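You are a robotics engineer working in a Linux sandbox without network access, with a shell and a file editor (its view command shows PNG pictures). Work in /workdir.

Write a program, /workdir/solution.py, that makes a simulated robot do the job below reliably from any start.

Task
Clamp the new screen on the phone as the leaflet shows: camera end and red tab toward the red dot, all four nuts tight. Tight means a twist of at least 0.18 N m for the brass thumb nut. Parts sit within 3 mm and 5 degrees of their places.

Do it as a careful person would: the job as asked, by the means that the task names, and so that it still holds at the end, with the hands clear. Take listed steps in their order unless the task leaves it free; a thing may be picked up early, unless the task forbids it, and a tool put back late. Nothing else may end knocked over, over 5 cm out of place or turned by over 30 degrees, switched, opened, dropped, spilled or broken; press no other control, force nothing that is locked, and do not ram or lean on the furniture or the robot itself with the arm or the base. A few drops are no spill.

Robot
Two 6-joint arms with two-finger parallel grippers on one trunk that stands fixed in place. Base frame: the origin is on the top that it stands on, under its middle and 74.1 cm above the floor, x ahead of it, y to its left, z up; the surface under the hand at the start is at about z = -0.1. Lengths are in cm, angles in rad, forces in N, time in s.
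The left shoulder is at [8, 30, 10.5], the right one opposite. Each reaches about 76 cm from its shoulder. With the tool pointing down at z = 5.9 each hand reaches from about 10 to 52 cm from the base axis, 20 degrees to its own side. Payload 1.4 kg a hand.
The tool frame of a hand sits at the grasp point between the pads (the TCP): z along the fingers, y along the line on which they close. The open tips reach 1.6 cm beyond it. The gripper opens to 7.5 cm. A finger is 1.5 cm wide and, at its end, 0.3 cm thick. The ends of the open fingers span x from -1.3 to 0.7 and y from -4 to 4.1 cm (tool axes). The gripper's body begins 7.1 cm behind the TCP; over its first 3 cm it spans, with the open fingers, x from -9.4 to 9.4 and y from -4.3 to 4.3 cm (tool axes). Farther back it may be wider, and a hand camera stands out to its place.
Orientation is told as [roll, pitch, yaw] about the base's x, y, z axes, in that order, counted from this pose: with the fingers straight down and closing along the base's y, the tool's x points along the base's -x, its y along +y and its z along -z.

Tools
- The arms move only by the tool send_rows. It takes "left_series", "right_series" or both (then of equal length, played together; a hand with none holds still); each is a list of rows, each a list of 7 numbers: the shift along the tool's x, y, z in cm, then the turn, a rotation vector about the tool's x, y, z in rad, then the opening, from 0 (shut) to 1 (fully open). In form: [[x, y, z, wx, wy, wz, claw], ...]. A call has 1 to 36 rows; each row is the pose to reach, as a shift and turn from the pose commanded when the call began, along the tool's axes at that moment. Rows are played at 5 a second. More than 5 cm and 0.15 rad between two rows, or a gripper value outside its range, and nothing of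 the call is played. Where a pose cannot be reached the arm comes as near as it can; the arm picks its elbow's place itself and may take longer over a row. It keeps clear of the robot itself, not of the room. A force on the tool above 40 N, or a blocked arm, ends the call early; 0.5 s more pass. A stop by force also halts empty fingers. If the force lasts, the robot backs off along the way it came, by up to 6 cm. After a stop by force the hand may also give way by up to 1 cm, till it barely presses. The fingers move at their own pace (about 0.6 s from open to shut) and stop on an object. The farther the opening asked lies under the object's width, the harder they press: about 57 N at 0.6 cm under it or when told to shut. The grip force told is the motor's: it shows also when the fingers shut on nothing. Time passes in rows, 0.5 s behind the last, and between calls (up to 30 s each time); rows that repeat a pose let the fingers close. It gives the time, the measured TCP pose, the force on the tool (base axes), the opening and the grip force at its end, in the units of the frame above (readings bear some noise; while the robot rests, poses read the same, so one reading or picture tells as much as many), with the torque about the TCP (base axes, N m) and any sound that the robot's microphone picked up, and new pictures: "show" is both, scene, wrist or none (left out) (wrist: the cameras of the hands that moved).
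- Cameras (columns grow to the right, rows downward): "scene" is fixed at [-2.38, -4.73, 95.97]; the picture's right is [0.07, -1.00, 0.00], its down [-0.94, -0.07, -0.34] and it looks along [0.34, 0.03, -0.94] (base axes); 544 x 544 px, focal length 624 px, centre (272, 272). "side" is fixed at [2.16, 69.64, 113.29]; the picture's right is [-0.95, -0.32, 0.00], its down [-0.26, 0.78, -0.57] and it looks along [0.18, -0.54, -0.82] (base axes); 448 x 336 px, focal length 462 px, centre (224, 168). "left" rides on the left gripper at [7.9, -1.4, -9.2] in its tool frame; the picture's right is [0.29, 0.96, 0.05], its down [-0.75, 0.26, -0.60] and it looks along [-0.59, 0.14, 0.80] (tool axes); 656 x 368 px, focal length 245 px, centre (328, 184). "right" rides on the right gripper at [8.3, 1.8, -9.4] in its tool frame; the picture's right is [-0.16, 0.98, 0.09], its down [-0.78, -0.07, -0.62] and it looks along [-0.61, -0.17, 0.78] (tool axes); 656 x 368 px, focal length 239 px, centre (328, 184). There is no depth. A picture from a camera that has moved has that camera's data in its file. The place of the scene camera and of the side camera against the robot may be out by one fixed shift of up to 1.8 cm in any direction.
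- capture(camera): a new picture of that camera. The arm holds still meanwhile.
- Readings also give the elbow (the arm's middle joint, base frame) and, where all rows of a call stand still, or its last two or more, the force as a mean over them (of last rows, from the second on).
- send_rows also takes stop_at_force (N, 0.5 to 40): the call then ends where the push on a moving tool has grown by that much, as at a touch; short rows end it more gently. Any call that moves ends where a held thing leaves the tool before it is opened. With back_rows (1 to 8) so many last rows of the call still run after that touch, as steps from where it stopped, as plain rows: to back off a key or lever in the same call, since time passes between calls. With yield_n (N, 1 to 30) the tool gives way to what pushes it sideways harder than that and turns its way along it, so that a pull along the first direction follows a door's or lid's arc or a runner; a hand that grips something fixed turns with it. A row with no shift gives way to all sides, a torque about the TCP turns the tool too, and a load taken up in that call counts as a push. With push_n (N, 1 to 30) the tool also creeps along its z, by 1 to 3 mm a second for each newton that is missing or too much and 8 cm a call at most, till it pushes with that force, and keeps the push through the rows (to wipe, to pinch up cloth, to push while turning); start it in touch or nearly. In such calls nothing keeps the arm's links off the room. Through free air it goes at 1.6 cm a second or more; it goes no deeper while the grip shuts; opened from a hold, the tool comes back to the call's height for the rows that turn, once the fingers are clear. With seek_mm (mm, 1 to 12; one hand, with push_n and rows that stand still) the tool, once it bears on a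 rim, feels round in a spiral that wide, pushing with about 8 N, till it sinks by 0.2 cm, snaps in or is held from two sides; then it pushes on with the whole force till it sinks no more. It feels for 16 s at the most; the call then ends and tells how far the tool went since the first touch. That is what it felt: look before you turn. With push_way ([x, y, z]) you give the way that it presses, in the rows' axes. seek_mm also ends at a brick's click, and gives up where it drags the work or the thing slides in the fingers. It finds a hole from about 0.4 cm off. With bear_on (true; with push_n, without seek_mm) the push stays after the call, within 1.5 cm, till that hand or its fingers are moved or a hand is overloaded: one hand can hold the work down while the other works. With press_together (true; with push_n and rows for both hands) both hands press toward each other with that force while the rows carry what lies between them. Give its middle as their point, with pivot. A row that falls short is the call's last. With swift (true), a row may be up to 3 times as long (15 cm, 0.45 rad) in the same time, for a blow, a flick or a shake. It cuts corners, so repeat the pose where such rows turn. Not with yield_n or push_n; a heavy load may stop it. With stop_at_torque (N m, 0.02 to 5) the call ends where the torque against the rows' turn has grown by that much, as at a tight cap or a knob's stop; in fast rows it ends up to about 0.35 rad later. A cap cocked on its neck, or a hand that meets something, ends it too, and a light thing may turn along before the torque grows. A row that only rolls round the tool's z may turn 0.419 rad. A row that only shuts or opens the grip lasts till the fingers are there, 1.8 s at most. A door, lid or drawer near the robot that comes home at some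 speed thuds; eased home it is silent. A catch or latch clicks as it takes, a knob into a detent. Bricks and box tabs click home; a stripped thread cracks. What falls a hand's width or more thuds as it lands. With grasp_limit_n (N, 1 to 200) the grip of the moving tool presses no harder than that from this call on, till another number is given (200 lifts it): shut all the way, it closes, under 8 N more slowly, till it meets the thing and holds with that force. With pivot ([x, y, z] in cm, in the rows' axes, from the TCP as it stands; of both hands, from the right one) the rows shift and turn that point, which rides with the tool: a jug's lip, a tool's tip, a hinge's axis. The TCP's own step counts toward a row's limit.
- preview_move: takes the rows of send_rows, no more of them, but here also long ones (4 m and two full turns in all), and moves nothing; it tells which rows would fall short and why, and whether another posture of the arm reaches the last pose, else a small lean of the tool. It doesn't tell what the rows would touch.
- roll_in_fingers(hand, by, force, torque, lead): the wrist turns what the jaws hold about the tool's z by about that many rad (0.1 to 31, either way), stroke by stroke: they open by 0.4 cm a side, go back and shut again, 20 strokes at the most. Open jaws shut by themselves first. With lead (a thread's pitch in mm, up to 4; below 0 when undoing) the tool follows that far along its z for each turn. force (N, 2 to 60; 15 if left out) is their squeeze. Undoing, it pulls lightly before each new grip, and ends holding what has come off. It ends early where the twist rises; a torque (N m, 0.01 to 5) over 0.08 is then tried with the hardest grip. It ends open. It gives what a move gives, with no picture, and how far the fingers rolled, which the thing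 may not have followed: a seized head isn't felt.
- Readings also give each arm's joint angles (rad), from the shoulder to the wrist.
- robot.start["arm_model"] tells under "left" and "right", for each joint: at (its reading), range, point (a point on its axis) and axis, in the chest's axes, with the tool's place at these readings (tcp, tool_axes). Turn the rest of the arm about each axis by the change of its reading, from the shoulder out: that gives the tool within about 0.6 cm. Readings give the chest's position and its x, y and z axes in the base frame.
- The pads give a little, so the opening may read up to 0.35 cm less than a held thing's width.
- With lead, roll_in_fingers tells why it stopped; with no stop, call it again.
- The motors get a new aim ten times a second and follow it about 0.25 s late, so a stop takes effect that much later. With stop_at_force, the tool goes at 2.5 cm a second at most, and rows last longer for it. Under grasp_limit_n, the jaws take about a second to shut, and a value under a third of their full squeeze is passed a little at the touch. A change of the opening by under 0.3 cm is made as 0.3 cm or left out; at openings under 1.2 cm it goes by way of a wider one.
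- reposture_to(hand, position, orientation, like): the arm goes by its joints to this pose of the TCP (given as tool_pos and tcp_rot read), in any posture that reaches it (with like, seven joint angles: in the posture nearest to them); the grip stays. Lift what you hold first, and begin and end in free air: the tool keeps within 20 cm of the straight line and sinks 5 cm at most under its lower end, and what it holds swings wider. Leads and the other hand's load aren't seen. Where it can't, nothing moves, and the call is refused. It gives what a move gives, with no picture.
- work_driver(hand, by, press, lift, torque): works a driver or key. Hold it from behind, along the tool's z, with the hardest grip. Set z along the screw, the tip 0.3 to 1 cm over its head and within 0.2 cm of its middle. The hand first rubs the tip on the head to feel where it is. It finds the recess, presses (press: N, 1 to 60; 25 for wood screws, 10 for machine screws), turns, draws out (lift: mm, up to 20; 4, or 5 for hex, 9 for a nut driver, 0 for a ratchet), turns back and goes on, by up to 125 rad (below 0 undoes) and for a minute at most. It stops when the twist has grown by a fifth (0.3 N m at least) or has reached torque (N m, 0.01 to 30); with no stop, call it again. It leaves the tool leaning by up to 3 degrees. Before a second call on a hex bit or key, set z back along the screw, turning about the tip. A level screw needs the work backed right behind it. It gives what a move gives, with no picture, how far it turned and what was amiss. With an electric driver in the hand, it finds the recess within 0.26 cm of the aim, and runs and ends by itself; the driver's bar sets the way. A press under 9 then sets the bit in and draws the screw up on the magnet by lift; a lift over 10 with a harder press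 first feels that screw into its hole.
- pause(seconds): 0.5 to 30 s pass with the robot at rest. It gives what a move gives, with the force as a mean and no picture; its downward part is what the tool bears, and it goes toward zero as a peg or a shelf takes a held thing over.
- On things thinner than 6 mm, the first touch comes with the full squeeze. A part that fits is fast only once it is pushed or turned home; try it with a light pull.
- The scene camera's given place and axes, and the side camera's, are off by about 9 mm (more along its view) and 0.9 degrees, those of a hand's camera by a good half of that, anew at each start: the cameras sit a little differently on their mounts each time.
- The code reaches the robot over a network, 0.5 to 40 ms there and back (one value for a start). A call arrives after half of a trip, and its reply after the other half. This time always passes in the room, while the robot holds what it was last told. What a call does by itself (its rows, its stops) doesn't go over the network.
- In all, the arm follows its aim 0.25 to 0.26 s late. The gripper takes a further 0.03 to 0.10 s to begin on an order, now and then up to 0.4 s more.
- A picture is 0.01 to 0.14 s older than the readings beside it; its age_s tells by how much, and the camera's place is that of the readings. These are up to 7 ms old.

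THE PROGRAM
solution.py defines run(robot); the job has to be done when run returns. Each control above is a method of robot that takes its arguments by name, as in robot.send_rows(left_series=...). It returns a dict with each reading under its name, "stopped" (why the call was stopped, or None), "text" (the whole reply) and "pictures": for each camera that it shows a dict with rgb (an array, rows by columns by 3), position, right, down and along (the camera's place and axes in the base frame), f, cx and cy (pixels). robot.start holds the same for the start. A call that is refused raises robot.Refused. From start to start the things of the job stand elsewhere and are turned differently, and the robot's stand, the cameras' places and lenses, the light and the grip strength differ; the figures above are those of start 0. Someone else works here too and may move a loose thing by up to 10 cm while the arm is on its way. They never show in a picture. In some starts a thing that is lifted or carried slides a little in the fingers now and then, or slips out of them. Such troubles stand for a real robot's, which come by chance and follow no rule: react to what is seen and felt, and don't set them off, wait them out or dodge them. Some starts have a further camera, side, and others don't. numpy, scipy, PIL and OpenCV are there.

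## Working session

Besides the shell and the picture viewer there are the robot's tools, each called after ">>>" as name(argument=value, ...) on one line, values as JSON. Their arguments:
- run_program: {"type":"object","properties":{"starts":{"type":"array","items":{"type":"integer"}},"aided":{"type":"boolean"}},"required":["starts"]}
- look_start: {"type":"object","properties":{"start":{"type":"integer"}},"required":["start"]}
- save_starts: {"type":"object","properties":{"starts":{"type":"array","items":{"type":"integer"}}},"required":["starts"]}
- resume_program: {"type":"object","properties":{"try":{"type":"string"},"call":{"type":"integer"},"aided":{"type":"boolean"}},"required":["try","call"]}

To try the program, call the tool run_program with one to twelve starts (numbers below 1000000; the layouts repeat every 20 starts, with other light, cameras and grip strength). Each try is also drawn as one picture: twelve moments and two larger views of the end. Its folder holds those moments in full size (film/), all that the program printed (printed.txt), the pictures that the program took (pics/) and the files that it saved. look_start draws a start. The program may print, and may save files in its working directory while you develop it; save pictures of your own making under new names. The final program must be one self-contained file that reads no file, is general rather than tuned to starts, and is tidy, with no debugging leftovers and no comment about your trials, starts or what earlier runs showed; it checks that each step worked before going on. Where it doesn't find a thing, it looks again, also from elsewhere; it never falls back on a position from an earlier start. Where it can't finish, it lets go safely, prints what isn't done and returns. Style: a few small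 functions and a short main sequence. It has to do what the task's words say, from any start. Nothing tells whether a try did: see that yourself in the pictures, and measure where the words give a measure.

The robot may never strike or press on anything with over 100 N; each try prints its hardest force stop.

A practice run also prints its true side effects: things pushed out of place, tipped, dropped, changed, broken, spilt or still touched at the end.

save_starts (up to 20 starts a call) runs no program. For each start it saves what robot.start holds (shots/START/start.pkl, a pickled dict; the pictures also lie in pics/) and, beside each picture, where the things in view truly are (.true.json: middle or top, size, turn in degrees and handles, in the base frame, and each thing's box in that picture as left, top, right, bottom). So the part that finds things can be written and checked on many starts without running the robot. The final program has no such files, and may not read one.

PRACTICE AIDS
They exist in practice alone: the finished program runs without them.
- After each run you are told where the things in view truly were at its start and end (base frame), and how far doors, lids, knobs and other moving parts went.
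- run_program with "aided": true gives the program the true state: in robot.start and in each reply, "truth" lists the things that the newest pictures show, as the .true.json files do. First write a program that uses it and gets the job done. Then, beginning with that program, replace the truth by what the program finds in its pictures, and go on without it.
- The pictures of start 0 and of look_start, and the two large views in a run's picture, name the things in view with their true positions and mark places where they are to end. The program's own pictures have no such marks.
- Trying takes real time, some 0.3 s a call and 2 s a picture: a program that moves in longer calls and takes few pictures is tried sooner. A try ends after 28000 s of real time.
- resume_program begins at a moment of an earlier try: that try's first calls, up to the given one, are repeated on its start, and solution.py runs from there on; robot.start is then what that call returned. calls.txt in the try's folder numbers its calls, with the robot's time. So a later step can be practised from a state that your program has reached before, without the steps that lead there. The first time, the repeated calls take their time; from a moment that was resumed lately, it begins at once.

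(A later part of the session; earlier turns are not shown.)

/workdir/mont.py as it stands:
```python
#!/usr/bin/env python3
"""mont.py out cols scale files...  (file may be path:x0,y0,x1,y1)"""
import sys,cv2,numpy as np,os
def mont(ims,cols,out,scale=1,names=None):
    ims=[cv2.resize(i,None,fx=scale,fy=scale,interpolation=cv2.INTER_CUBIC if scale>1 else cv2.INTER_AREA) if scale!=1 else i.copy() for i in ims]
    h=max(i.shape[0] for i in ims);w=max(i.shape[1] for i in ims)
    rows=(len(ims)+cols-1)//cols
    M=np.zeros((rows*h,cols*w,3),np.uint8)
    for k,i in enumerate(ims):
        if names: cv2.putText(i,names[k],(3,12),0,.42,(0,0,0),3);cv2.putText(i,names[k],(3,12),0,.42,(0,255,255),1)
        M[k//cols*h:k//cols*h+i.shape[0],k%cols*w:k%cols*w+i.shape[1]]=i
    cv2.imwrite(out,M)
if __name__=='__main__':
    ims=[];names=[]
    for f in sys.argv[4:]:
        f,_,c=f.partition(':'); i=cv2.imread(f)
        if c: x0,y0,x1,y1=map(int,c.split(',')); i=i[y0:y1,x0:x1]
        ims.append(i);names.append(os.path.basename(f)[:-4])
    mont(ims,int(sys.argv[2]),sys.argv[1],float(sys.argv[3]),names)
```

View /workdir/v/m.png

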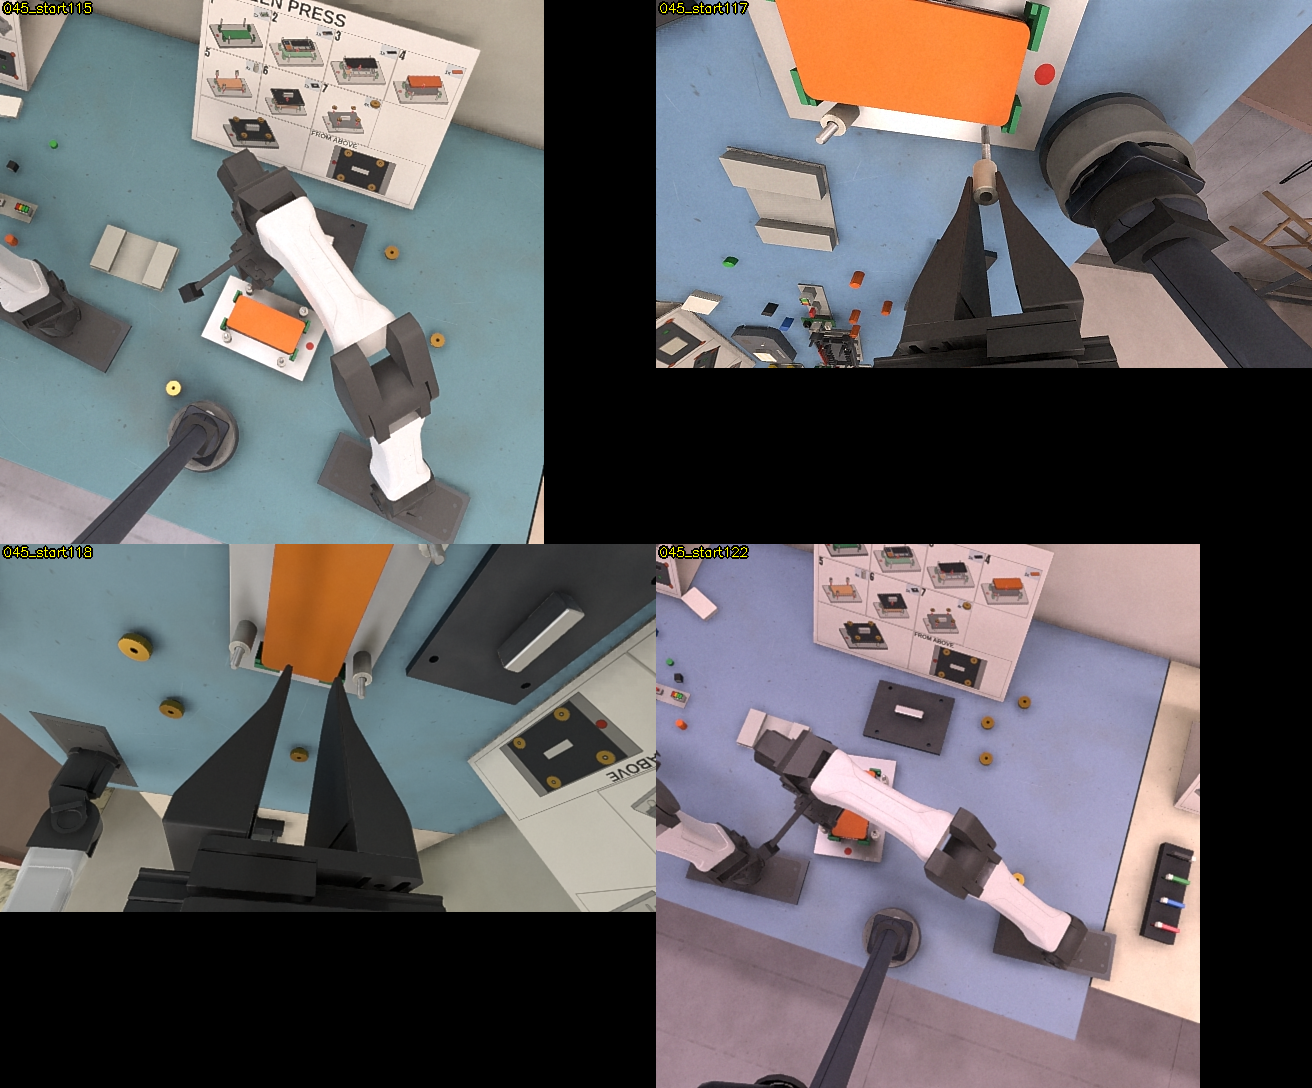

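```bash
cd /workdir && ls runs/045_start115/pics | grep -E '^4[23][0-9]_.*png' | tr '\n' ' '; ls runs/045_start122/pics | grep -E '^4[78][0-9]_.*png' | tr '\n' ' '; ./mont.py v/m.png 2 1 $(ls runs/045_start115/pics/4[23]?_right.png | tail -3) $(ls runs/045_start122/pics/4[78]?_[lr]*.png | tail -3)
```

```text
434_right.png 435_scene.png 437_right.png 439_right.png 482_right.png 483_scene.png 486_left.png 488_left.png 
```

View /workdir/v/m.png

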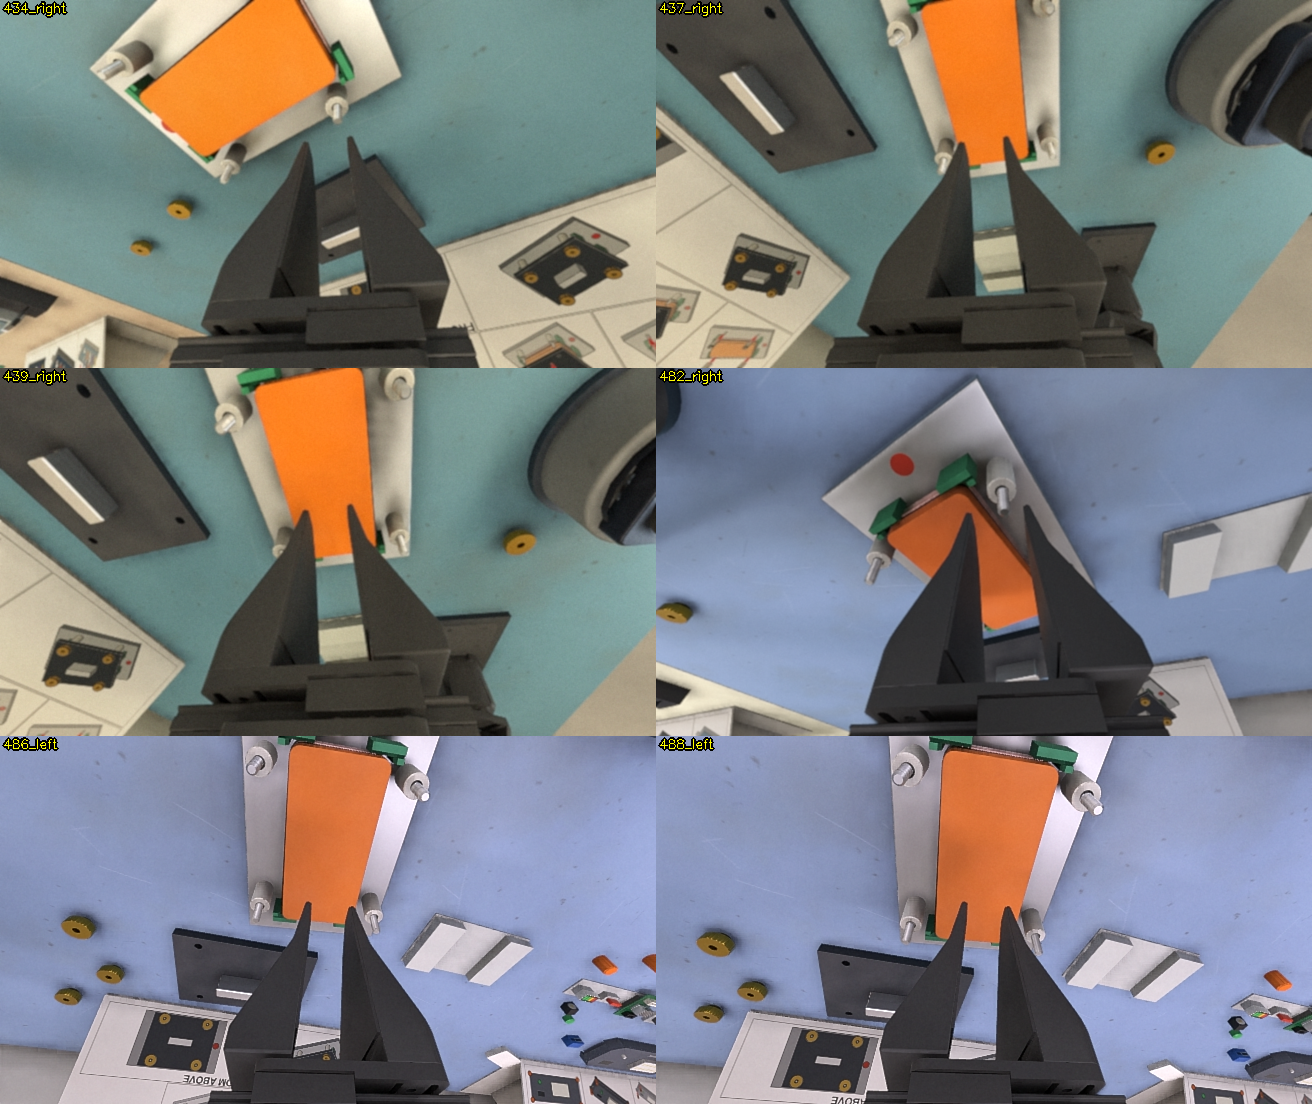

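```bash
cd /workdir; cmp solution.py old/solution_045.py && echo same; grep -c 'out of reach' runs/040*/printed.txt | tr '\n' ' '; echo; grep -nE 'open\(|truth|pickle|print\(|start [0-9]|trial|debug|DEV' solution.py; grep -n '#' solution.py | grep -v -- '-----' | sed 's/.*# /# /' | cut -c1-130
```

```text
same
runs/040_start100/printed.txt:0 runs/040_start101/printed.txt:0 runs/040_start102/printed.txt:0 runs/040_start103/printed.txt:0 runs/040_start104/printed.txt:0 runs/040_start105/printed.txt:0 runs/040_start106/printed.txt:0 runs/040_start107/printed.txt:0 runs/040_start108/printed.txt:0 runs/040_start109/printed.txt:0 runs/040_start110/printed.txt:2 runs/040_start111/printed.txt:0 
1499:                print(f"Trying again, as {trouble}.")
1518:        print("The screen is clamped; the nuts are tight at", *(f"{twist:.2f}" for twist in room.tightness.values()), "N m.")
1520:        print(f"Giving up, as {trouble}. Not done: {', '.join(dict.fromkeys(step[0] for step in steps))}.")
1524:        print(f"Not done: clearing the hands, as {trouble}.")
# how a face differs from its surroundings
# what an edge counts for without that difference
# and with the opposite one
# A thing's origin is the middle of its underside; that of the base lies on top of its slab.
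# The red dot, the phone's camera and the red tab all lie toward -x.
# some flat parts are laid out on one
# The leaflet is a card that leans back, away from the robot; it shows by its foot and its sides.
# edge points that were met: their share in the worst direction, their count
# how far friction keeps a joint from its aim
# share of that gap by which the reading runs ahead
# gear play that gravity does not take up
# true minus read joint angles
# blend the two noisy readings
# the offsets turn the tool much more than they shift it
# beyond this y, the bench is someone else's
# for each kind, pairs of score and pose, the surest first
# pairs of kind and seat
# how far the nut in a seat has been turned
# and the twist that it has withstood
# poses of the tool that have led to trouble
# poses where a part was sighted and could not be taken
# for a kind, the pose in which a close view has just shown it
# a move that may have left its part on a stud
# what has lain there all along is hardly a fallen part
# the plate has play on the studs, so it must not have the last word
# grip: the pose of the tool on the part, shifted off its middle
# without a seat, the part is laid down to be taken anew
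# a held part, its pose in the tool's frame, and where it lay
# glare or a neighbour's edge may have misled the search
# it may lean on something
# or else a finger stands on something other than the part does
# leave the phone under it alone
# the plate hides the base
# one end may have stayed on a guide
# it has slipped right into its seat, and the phone might come up with it
# it will go on unseen, so survey the base from that very pose first
# cm that a nut sinks for each rad
# rad through which it turns freely, at the least
# N m by which the twist has to rise above that of free turning
```

>>> run_program(starts=[124,125,126,127,128,129,130,131])

```text
start 124: the program ran to its end; ended at 1864 s after 1222 calls; force stops 0; side effects: none; picture: runs/046_start124/film.png
truly, at the start (base frame, cm): press base middle [18.8, 11.7, 1.9], turned 155.0 degrees; screenless phone middle [26.7, 25.3, 1.0], turned 172.0 degrees; red-tabbed screen middle [27.3, 34.0, 0.8], turned 164.0 degrees; orange press pad middle [36.6, 28.0, -0.3], turned -92.0 degrees; press plate middle [40.6, 6.9, 0.7], turned -93.0 degrees; white stop sleeve middle [32.8, -0.5, 0.4], turned -89.0 degrees; white stop sleeve middle [15.4, -8.2, 0.4], turned 61.0 degrees; white stop sleeve middle [28.5, -9.2, 0.4], turned -157.0 degrees; white stop sleeve middle [22.3, -10.5, 0.4], turned 89.0 degrees; brass thumb nut middle [30.2, -16.6, -0.2], turned -91.0 degrees; brass thumb nut middle [38.5, -5.9, -0.2], turned 18.0 degrees; brass thumb nut middle [27.2, -4.9, -0.2], turned 44.0 degrees; brass thumb nut middle [33.8, -11.7, -0.2], turned 31.0 degrees; green button middle [35.7, 45.5, -0.3], turned -91.0 degrees; torch block middle [36.4, 50.6, 0.0], turned 144.0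 degrees; screen press leaflet middle [57.4, 6.8, 12.4], turned -93.0 degrees
truly, at the end (base frame, cm): press base middle [19.0, 11.7, 1.9], turned 155.0 degrees; screenless phone middle [19.0, 11.7, 1.4], turned 155.0 degrees; red-tabbed screen middle [19.0, 11.7, 1.8], turned 155.0 degrees; orange press pad middle [19.0, 11.6, 2.4], turned -26.0 degrees; press plate middle [19.0, 11.7, 4.4], turned -25.0 degrees; white stop sleeve middle [21.3, 5.9, 1.7], turned -137.0 degrees; white stop sleeve middle [13.0, 9.9, 1.7], turned -10.0 degrees; white stop sleeve middle [25.0, 13.6, 1.7], turned -26.0 degrees; white stop sleeve middle [16.6, 17.6, 1.7], turned 176.0 degrees; brass thumb nut middle [16.6, 17.6, 4.4], turned -48.0 degrees; brass thumb nut middle [12.9, 9.8, 4.4], turned 69.0 degrees; brass thumb nut middle [25.0, 13.6, 4.4], turned 178.0 degrees; brass thumb nut middle [21.3, 5.8, 4.4], turned 154.0 degrees; corner guard middle [24.1, 47.4, 0.2], turned -92.0 degrees; corner guard middle [22.4, 53.3, 0.2], turned -151.0 degrees; charge gauge middle [27.9, 51.4, 0.5], turned -93.0 degrees
Trying again, as the left arm was stopped (stopped in row 14 (left hand): the held thing left the tool; the commanded pose is now the measured one).
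Trying again, as the sleeve is not where it was.
The screen is clamped; the nuts are tight at 0.39 0.36 0.34 0.44 N m.

start 125: the program ran to its end; ended at 709 s after 532 calls; force stops 0; side effects: none; picture: runs/046_start125/film.png
truly, at the start (base frame, cm): press base middle [24.9, 3.8, 2.2], turned 16.0 degrees; screenless phone middle [24.4, 22.9, 1.2], turned -178.0 degrees; red-tabbed screen middle [20.0, 30.7, 1.0], turned -163.0 degrees; orange press pad middle [35.2, 30.2, -0.1], turned -67.0 degrees; press plate middle [42.8, 6.2, 1.0], turned -78.0 degrees; white stop sleeve middle [25.7, -28.3, 0.7], turned -138.0 degrees; white stop sleeve middle [40.4, 17.7, 0.7], turned -92.0 degrees; white stop sleeve middle [39.6, -15.4, 0.7], turned -94.0 degrees; white stop sleeve middle [48.3, -18.2, 0.7], turned 38.0 degrees; brass thumb nut middle [40.5, -22.7, 0.0], turned -53.0 degrees; brass thumb nut middle [19.7, -11.9, 0.0], turned 107.0 degrees; brass thumb nut middle [12.2, -4.1, 0.0], turned 113.0 degrees; brass thumb nut middle [31.0, -4.6, 0.0], turned -174.0 degrees; screen press leaflet middle [59.0, 12.8, 11.7], turned -79.0 degrees; charge gauge middle [20.2, 46.8, 0.7], turned -78.0 degrees; torch block middle [26.2, 52.2, 0.2], turned 161.0 degrees
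truly, at the end (base frame, cm): press base middle [24.9, 3.8, 2.2], turned 16.0 degrees; screenless phone middle [26.9, 4.4, 2.6], turned 15.0 degrees; red-tabbed screen middle [11.4, 12.5, -0.5], turned 17.0 degrees; orange press pad middle [35.2, 30.2, -0.1], turned -67.0 degrees; press plate middle [42.8, 6.2, 1.0], turned -78.0 degrees; white stop sleeve middle [25.7, -28.3, 0.7], turned -138.0 degrees; white stop sleeve middle [40.4, 17.7, 0.7], turned -92.0 degrees; white stop sleeve middle [39.6, -15.4, 0.7], turned -94.0 degrees; white stop sleeve middle [48.3, -18.2, 0.7], turned 38.0 degrees; brass thumb nut middle [40.5, -22.7, 0.0], turned -53.0 degrees; brass thumb nut middle [19.7, -11.9, 0.0], turned 107.0 degrees; brass thumb nut middle [12.2, -4.1, 0.0], turned 113.0 degrees; brass thumb nut middle [31.0, -4.6, 0.0], turned -174.0 degrees; charge gauge middle [20.2, 46.8, 0.7], turned -78.0 degrees; corner guard middle [14.1, 50.2, 0.4], turned -56.0 degrees; green button middle [25.3, 48.0, -0.2], turned -60.0 degrees
Trying again, as the screen lies another way round.
Trying again, as the screen needs another grip.
Trying again, as the screen does not lie in its seat.
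Trying again, as the screen does not lie in its seat.
Trying again, as the screen does not lie in its seat.
Trying again, as the upturned screen is not where it was.
Trying again, as the screen does not go in.
Trying again, as the screen is not where it was.
Trying again, as the screen does not go in.
Trying again, as the right arm was stopped (stopped in row 2 (right hand): the held thing left the tool; the commanded pose is now the measured one).
Trying again, as the screen needs another grip.
Trying again, as the right arm was stopped (stopped in row 4 (right hand): the held thing left the tool; the commanded pose is now the measured one).
Giving up, as the screen does not go in. Not done: placing the screen, placing the pad, placing the sleeves, placing the plate, placing the nuts, tightening the nuts.

start 126: the program ran to its end; ended at 1569 s after 1069 calls; force stops 0; side effects: none; picture: runs/046_start126/film.png
truly, at the start (base frame, cm): press base middle [28.2, 2.4, 2.4], turned -107.0 degrees; screenless phone middle [51.3, 25.6, -0.3], turned -101.0 degrees; red-tabbed screen middle [33.4, 30.3, 1.0], turned 171.0 degrees; orange press pad middle [32.2, 21.3, 1.4], turned 179.0 degrees; press plate middle [44.2, 2.1, 1.1], turned -103.0 degrees; white stop sleeve middle [10.3, -13.0, 0.7], turned 29.0 degrees; white stop sleeve middle [55.3, -25.1, 0.7], turned -69.0 degrees; white stop sleeve middle [23.9, -18.7, 0.7], turned -136.0 degrees; white stop sleeve middle [26.0, -11.7, 0.7], turned -13.0 degrees; brass thumb nut middle [21.1, -16.1, 0.1], turned 178.0 degrees; brass thumb nut middle [11.9, 8.1, 0.1], turned 130.0 degrees; brass thumb nut middle [15.2, -0.6, 0.1], turned 72.0 degrees; brass thumb nut middle [27.5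, -23.1, 0.1], turned -47.0 degrees; green button middle [47.2, 39.6, -0.2], turned -80.0 degrees; charge gauge middle [39.3, 44.7, 0.7], turned -103.0 degrees; corner guard middle [29.1, 40.0, 0.4], turned -108.0 degrees
truly, at the end (base frame, cm): press base middle [28.2, 2.4, 2.4], turned -107.0 degrees; screenless phone middle [28.2, 2.4, 1.9], turned -107.0 degrees; red-tabbed screen middle [28.3, 2.4, 2.4], turned -107.0 degrees; orange press pad middle [28.1, 2.5, 3.0], turned 73.0 degrees; press plate middle [28.2, 2.4, 5.3], turned -107.0 degrees; white stop sleeve middle [25.0, 9.0, 2.2], turned -22.0 degrees; white stop sleeve middle [34.5, 6.2, 2.2], turned 27.0 degrees; white stop sleeve middle [31.4, -4.2, 2.2], turned -121.0 degrees; brass thumb nut middle [34.5, 6.1, 5.4], turned -164.0 degrees; brass thumb nut middle [25.1, 8.9, 5.4], turned 51.0 degrees; brass thumb nut middle [22.0, -1.3, 5.4], turned -92.0 degrees; brass thumb nut middle [31.4, -4.1, 5.4], turned -123.0 degrees; corner guard middle [29.1, 40.0, 0.4], turned -108.0 degrees; charge gauge middle [39.3, 44.7, 0.7], turned -103.0 degrees; red fuse middle [40.6, 50.1, 0.7], turned -103.0 degrees; charging board middle [41.9, 56.0, 1.3], turned -103.0 degrees
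The screen is clamped; the nuts are tight at 0.43 0.36 0.34 0.48 N m.

start 127: the program ran to its end; ended at 1905 s after 1318 calls; force stops 0; side effects: none; picture: runs/046_start127/film.png
truly, at the start (base frame, cm): press base middle [29.5, -9.8, 2.4], turned 162.0 degrees; screenless phone middle [35.2, 19.0, 1.3], turned 157.0 degrees; red-tabbed screen middle [32.3, 30.0, 1.1], turned 179.0 degrees; orange press pad middle [48.2, 26.5, -0.1], turned -101.0 degrees; press plate middle [45.9, 2.5, 1.1], turned -100.0 degrees; white stop sleeve middle [23.8, -23.1, 0.8], turned -166.0 degrees; white stop sleeve middle [30.8, 3.5, 0.8], turned 14.0 degrees; white stop sleeve middle [21.6, 14.8, 0.8], turned -146.0 degrees; white stop sleeve middle [52.3, 13.6, 0.8], turned 144.0 degrees; brass thumb nut middle [41.9, -16.6, 0.1], turned 92.0 degrees; brass thumb nut middle [18.9, -25.8, 0.1], turned -142.0 degrees; brass thumb nut middle [37.8, -28.6, 0.1], turned 179.0 degrees; brass thumb nut middle [39.3, -21.6, 0.1], turned -39.0 degrees; charge gauge middle [36.9, 46.0, 0.8], turned -95.0 degrees; corner guard middle [32.5, 44.9, 0.5], turned -120.0 degrees; green button middle [49.6, 44.1, -0.1], turned -100.0 degrees
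truly, at the end (base frame, cm): press base middle [29.4, -9.7, 2.4], turned 162.0 degrees; screenless phone middle [29.4, -9.7, 1.8], turned 162.0 degrees; red-tabbed screen middle [29.4, -9.7, 2.3], turned 162.0 degrees; orange press pad middle [29.5, -9.7, 3.0], turned 162.0 degrees; press plate middle [29.4, -9.6, 5.2], turned -18.0 degrees; white stop sleeve middle [32.8, -15.8, 2.2], turned 119.0 degrees; white stop sleeve middle [35.7, -6.8, 2.2], turned 110.0 degrees; white stop sleeve middle [23.1, -12.6, 2.2], turned 110.0 degrees; white stop sleeve middle [26.0, -3.7, 2.2], turned -78.0 degrees; brass thumb nut middle [23.1, -12.6, 5.2], turned -64.0 degrees; brass thumb nut middle [35.8, -6.8, 5.2], turned 161.0 degrees; brass thumb nut middle [26.0, -3.6, 5.2], turned 11.0 degrees; brass thumb nut middle [32.8, -15.8, 5.2], turned 136.0 degrees; corner guard middle [32.5, 44.9, 0.5], turned -120.0 degrees; corner guard middle [32.2, 53.1, 0.5], turned -110.0 degrees; charge gauge middle [36.9, 46.0, 0.8], turned -95.0 degrees
Trying again, as the left arm was stopped (stopped in row 16 (left hand): the held thing left the tool; the commanded pose is now the measured one).
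Trying again, as the right arm was stopped (stopped in row 7 (right hand): the held thing left the tool; the commanded pose is now the measured one).
Trying again, as the nut does not go in.
The screen is clamped; the nuts are tight at 0.38 0.47 0.46 0.38 N m.

start 128: the program ran to its end; ended at 1589 s after 1053 calls; force stops 0; side effects: none; picture: runs/046_start128/film.png
truly, at the start (base frame, cm): press base middle [30.7, -4.3, 2.6], turned 94.0 degrees; screenless phone middle [27.1, 13.4, 1.6], turned -179.0 degrees; red-tabbed screen middle [28.3, 23.0, 1.4], turned -164.0 degrees; orange press pad middle [42.7, 19.4, 0.3], turned -85.0 degrees; press plate middle [43.7, 3.0, 1.3], turned -85.0 degrees; white stop sleeve middle [30.7, -28.7, 1.0], turned -103.0 degrees; white stop sleeve middle [10.6, 1.1, 1.0], turned -141.0 degrees; white stop sleeve middle [18.6, -13.8, 1.0], turned 56.0 degrees; white stop sleeve middle [29.9, -18.9, 1.0], turned -158.0 degrees; brass thumb nut middle [48.2, -25.2, 0.4], turned -89.0 degrees; brass thumb nut middle [13.0, -37.0, 0.4], turned 31.0 degrees; brass thumb nut middle [33.0, -39.1, 0.4], turned 7.0 degrees; brass thumb nut middle [31.8, -23.1, 0.4], turned -96.0 degrees; green button middle [37.2, 33.7, 0.3], turned -33.0 degrees; torch block middle [37.7, 39.2, 0.6], turned -152.0 degrees; charge gauge middle [26.2, 37.7, 1.2], turned -84.0 degrees
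truly, at the end (base frame, cm): press base middle [30.6, -4.4, 2.6], turned 94.0 degrees; screenless phone middle [30.6, -4.4, 2.0], turned 94.0 degrees; red-tabbed screen middle [30.7, -4.4, 2.5], turned 94.0 degrees; orange press pad middle [30.7, -4.4, 3.1], turned -86.0 degrees; press plate middle [30.5, -4.3, 5.1], turned -86.0 degrees; white stop sleeve middle [34.7, 0.7, 2.4], turned -151.0 degrees; white stop sleeve middle [35.3, -8.9, 2.4], turned -92.0 degrees; white stop sleeve middle [26.6, -9.5, 2.4], turned -64.0 degrees; brass thumb nut middle [35.4, -8.9, 5.2], turned 123.0 degrees; brass thumb nut middle [34.7, 0.7, 5.2], turned -123.0 degrees; brass thumb nut middle [26.6, -9.5, 5.2], turned -152.0 degrees; brass thumb nut middle [25.9, 0.1, 5.2], turned -12.0 degrees; charging board middle [25.1, 49.0, 1.7], turned -84.0 degrees; corner guard middle [18.4, 42.3, 0.8], turned -85.0 degrees; corner guard middle [21.4, 39.2, 0.8], turned -91.0 degrees; corner guard middle [14.5, 39.3, 0.8], turned -111.0 degrees
Trying again, as the nut needs another grip.
The screen is clamped; the nuts are tight at 0.45 0.36 0.34 0.42 N m.

start 129: the program ran to its end; ended at 1661 s after 1240 calls; force stops 0; side effects: none; picture: runs/046_start129/film.png
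truly, at the start (base frame, cm): press base middle [26.0, 14.0, 2.8], turned -78.0 degrees; screenless phone middle [22.3, 32.7, 1.6], turned -161.0 degrees; red-tabbed screen middle [18.7, 42.5, 1.4], turned -175.0 degrees; orange press pad middle [33.4, 43.1, 0.3], turned -90.0 degrees; press plate middle [40.4, 18.9, 1.5], turned -78.0 degrees; white stop sleeve middle [14.3, -9.5, 1.2], turned 15.0 degrees; white stop sleeve middle [43.5, 3.3, 1.2], turned 138.0 degrees; white stop sleeve middle [32.4, -14.5, 1.2], turned -86.0 degrees; white stop sleeve middle [14.5, 0.7, 1.2], turned -175.0 degrees; brass thumb nut middle [11.0, 16.0, 0.5], turned 170.0 degrees; brass thumb nut middle [10.2, -14.3, 0.5], turned -98.0 degrees; brass thumb nut middle [35.6, -0.8, 0.5], turned -41.0 degrees; brass thumb nut middle [28.3, -10.9, 0.5], turned -176.0 degrees; screen press leaflet middle [57.2, 22.5, 13.0], turned -78.0 degrees; charge gauge middle [17.1, 57.7, 1.1], turned -78.0 degrees; lamp lens middle [32.4, 66.7, 0.3], turned -108.0 degrees
truly, at the end (base frame, cm): press base middle [26.0, 14.0, 2.8], turned -78.0 degrees; screenless phone middle [25.9, 14.0, 2.3], turned -78.0 degrees; red-tabbed screen middle [26.0, 14.0, 2.8], turned -78.0 degrees; orange press pad middle [25.9, 14.1, 3.5], turned -78.0 degrees; press plate middle [26.0, 14.1, 5.7], turned -78.0 degrees; white stop sleeve middle [31.9, 9.7, 2.6], turned -59.0 degrees; white stop sleeve middle [29.7, 20.1, 2.6], turned 172.0 degrees; white stop sleeve middle [20.1, 18.2, 2.6], turned -145.0 degrees; white stop sleeve middle [22.3, 7.8, 2.6], turned 103.0 degrees; brass thumb nut middle [31.9, 9.8, 5.8], turned -75.0 degrees; brass thumb nut middle [22.3, 7.8, 5.8], turned -20.0 degrees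; brass thumb nut middle [29.7, 20.2, 5.8], turned 57.0 degrees; brass thumb nut middle [20.1, 18.2, 5.8], turned -94.0 degrees; charge gauge middle [17.1, 57.7, 1.1], turned -78.0 degrees; green button middle [22.1, 59.8, 0.3], turned -31.0 degrees; corner guard middle [11.4, 58.2, 0.8], turned -74.0 degrees
The screen is clamped; the nuts are tight at 0.45 0.39 0.31 0.39 N m.

start 130: the program ran to its end; ended at 1796 s after 1392 calls; force stops 0; side effects: none; picture: runs/046_start130/film.png
truly, at the start (base frame, cm): press base middle [25.0, -4.6, 3.0], turned -104.0 degrees; screenless phone middle [29.4, 11.2, 1.8], turned 164.0 degrees; red-tabbed screen middle [29.9, 21.7, 1.6], turned 171.0 degrees; orange press pad middle [40.4, 14.9, 0.5], turned -98.0 degrees; press plate middle [39.2, -11.8, 1.7], turned -104.0 degrees; white stop sleeve middle [15.4, -32.7, 1.3], turned 5.0 degrees; white stop sleeve middle [36.9, -33.6, 1.3], turned 31.0 degrees; white stop sleeve middle [28.2, -24.9, 1.3], turned 56.0 degrees; white stop sleeve middle [13.7, -0.3, 1.3], turned -3.0 degrees; brass thumb nut middle [2.9, -15.9, 0.7], turned -145.0 degrees; brass thumb nut middle [7.2, -9.1, 0.7], turned -58.0 degrees; brass thumb nut middle [18.7, -36.6, 0.7], turned 7.0 degrees; brass thumb nut middle [38.1, 2.4, 0.7], turned 4.0 degrees; charge gauge middle [35.1, 36.7, 1.4], turned -102.0 degrees; green button middle [48.7, 34.6, 0.4], turned -73.0 degrees; corner guard middle [29.6, 34.4, 1.0], turned -141.0 degrees
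truly, at the end (base frame, cm): press base middle [25.0, -4.6, 3.0], turned -104.0 degrees; screenless phone middle [25.0, -4.6, 2.5], turned -104.0 degrees; red-tabbed screen middle [25.0, -4.6, 3.0], turned -104.0 degrees; orange press pad middle [25.0, -4.5, 3.6], turned -104.0 degrees; press plate middle [25.1, -4.5, 5.9], turned -103.0 degrees; white stop sleeve middle [30.9, -0.6, 2.8], turned 60.0 degrees; white stop sleeve middle [21.5, 1.7, 2.8], turned 101.0 degrees; white stop sleeve middle [19.1, -8.6, 2.8], turned 76.0 degrees; brass thumb nut middle [28.5, -10.9, 5.9], turned 175.0 degrees; brass thumb nut middle [19.0, -8.6, 5.9], turned 139.0 degrees; brass thumb nut middle [31.0, -0.6, 5.9], turned 148.0 degrees; brass thumb nut middle [21.5, 1.7, 5.9], turned 115.0 degrees; corner guard middle [27.9, 42.4, 1.0], turned -63.0 degrees; corner guard middle [28.9, 54.3, 1.0], turned -142.0 degrees; corner guard middle [32.1, 43.8, 1.0], turned -85.0 degrees; charging board middle [37.4, 48.1, 1.9], turned -102.0 degrees
Trying again, as the right arm was stopped (out of reach).
Trying again, as the left arm was stopped (stopped in row 6 (left hand): the held thing left the tool; the commanded pose is now the measured one).
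Trying again, as the nut lies another way round.
Trying again, as the nut lies another way round.
The screen is clamped; the nuts are tight at 0.44 0.42 0.45 0.39 N m.

start 131: the program ran to its end; ended at 1330 s after 848 calls; force stops 0; side effects: none; picture: runs/046_start131/film.png
truly, at the start (base frame, cm): press base middle [23.0, -10.5, 2.2], turned -12.0 degrees; screenless phone middle [30.4, 11.1, 1.0], turned 167.0 degrees; red-tabbed screen middle [32.5, 18.7, 0.8], turned 173.0 degrees; orange press pad middle [48.0, 14.4, -0.3], turned -95.0 degrees; press plate middle [44.3, -5.9, 0.8], turned 84.0 degrees; white stop sleeve middle [39.4, -19.7, 0.5], turned 82.0 degrees; white stop sleeve middle [3.7, -15.4, 0.5], turned 46.0 degrees; white stop sleeve middle [36.2, -26.9, 0.5], turned -46.0 degrees; white stop sleeve middle [16.7, 4.9, 0.5], turned 141.0 degrees; brass thumb nut middle [36.4, -22.8, -0.2], turned -82.0 degrees; brass thumb nut middle [30.1, -26.3, -0.2], turned -172.0 degrees; brass thumb nut middle [31.2, -37.2, -0.2], turned 167.0 degrees; brass thumb nut middle [24.6, -27.7, -0.2], turned -152.0 degrees; charge gauge middle [34.8, 34.8, 0.6], turned -96.0 degrees; green button middle [48.2, 32.1, -0.4], turned -98.0 degrees; red fuse middle [35.4, 40.7, 0.6], turned -96.0 degrees
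truly, at the end (base frame, cm): press base middle [23.0, -10.6, 2.2], turned -12.0 degrees; screenless phone middle [23.1, -10.6, 1.6], turned -12.0 degrees; red-tabbed screen middle [23.1, -10.6, 2.1], turned -12.0 degrees; orange press pad middle [22.9, -10.6, 2.8], turned -12.0 degrees; press plate middle [23.0, -10.6, 5.0], turned -12.0 degrees; white stop sleeve middle [29.2, -6.9, 2.0], turned 24.0 degrees; white stop sleeve middle [27.1, -16.5, 2.0], turned 121.0 degrees; white stop sleeve middle [16.8, -14.3, 2.0], turned -125.0 degrees; white stop sleeve middle [18.9, -4.7, 2.0], turned -139.0 degrees; brass thumb nut middle [29.2, -7.0, 5.1], turned 47.0 degrees; brass thumb nut middle [18.9, -4.7, 5.1], turned 5.0 degrees; brass thumb nut middle [27.2, -16.5, 5.1], turned -24.0 degrees; brass thumb nut middle [16.8, -14.2, 5.1], turned 16.0 degrees; corner guard middle [26.2, 47.0, 0.1], turned -59.0 degrees; corner guard middle [31.7, 38.9, 0.1], turned -75.0 degrees; charging board middle [36.1, 47.1, 1.2], turned -96.0 degrees
Trying again, as the pad is not where it was.
Trying again, as the right arm was stopped (stopped in row 33 (right hand): the held thing left the tool; the commanded pose is now the measured one).
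Trying again, as the right arm was stopped (stopped in row 24 (right hand): the held thing left the tool; the commanded pose is now the measured one).
The screen is clamped; the nuts are tight at 0.50 0.48 0.36 0.35 N m.
```

```bash
cd /workdir && ls runs/046_start125 && cat runs/046_start125/printed.txt && ls runs/046_start125/pics | wc -l && wc -l runs/046_start125/calls.txt && wc -l src/*
```

```text
calls.txt
film
film.png
pics
printed.txt
solution.py
Trying again, as the screen lies another way round.
Trying again, as the screen needs another grip.
Trying again, as the screen does not lie in its seat.
Trying again, as the screen does not lie in its seat.
Trying again, as the screen does not lie in its seat.
Trying again, as the upturned screen is not where it was.
Trying again, as the screen does not go in.
Trying again, as the screen is not where it was.
Trying again, as the screen does not go in.
Trying again, as the right arm was stopped (stopped in row 2 (right hand): the held thing left the tool; the commanded pose is now the measured one).
Trying again, as the screen needs another grip.
Trying again, as the right arm was stopped (stopped in row 4 (right hand): the held thing left the tool; the commanded pose is now the measured one).
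Giving up, as the screen does not go in. Not done: placing the screen, placing the pad, placing the sleeves, placing the plate, placing the nuts, tightening the nuts.
288
532 runs/046_start125/calls.txt
   96 src/10_geometry.py
  137 src/20_shapes.py
   85 src/25_parts.py
  118 src/30_vision.py
   31 src/35_finder.py
  249 src/40_arm.py
   43 src/45_survey.py
  120 src/50_room.py
  110 src/55_travel.py
  139 src/60_plan.py
  313 src/70_handling.py
   70 src/80_nuts.py
   53 src/90_run.py
 1564 total
```

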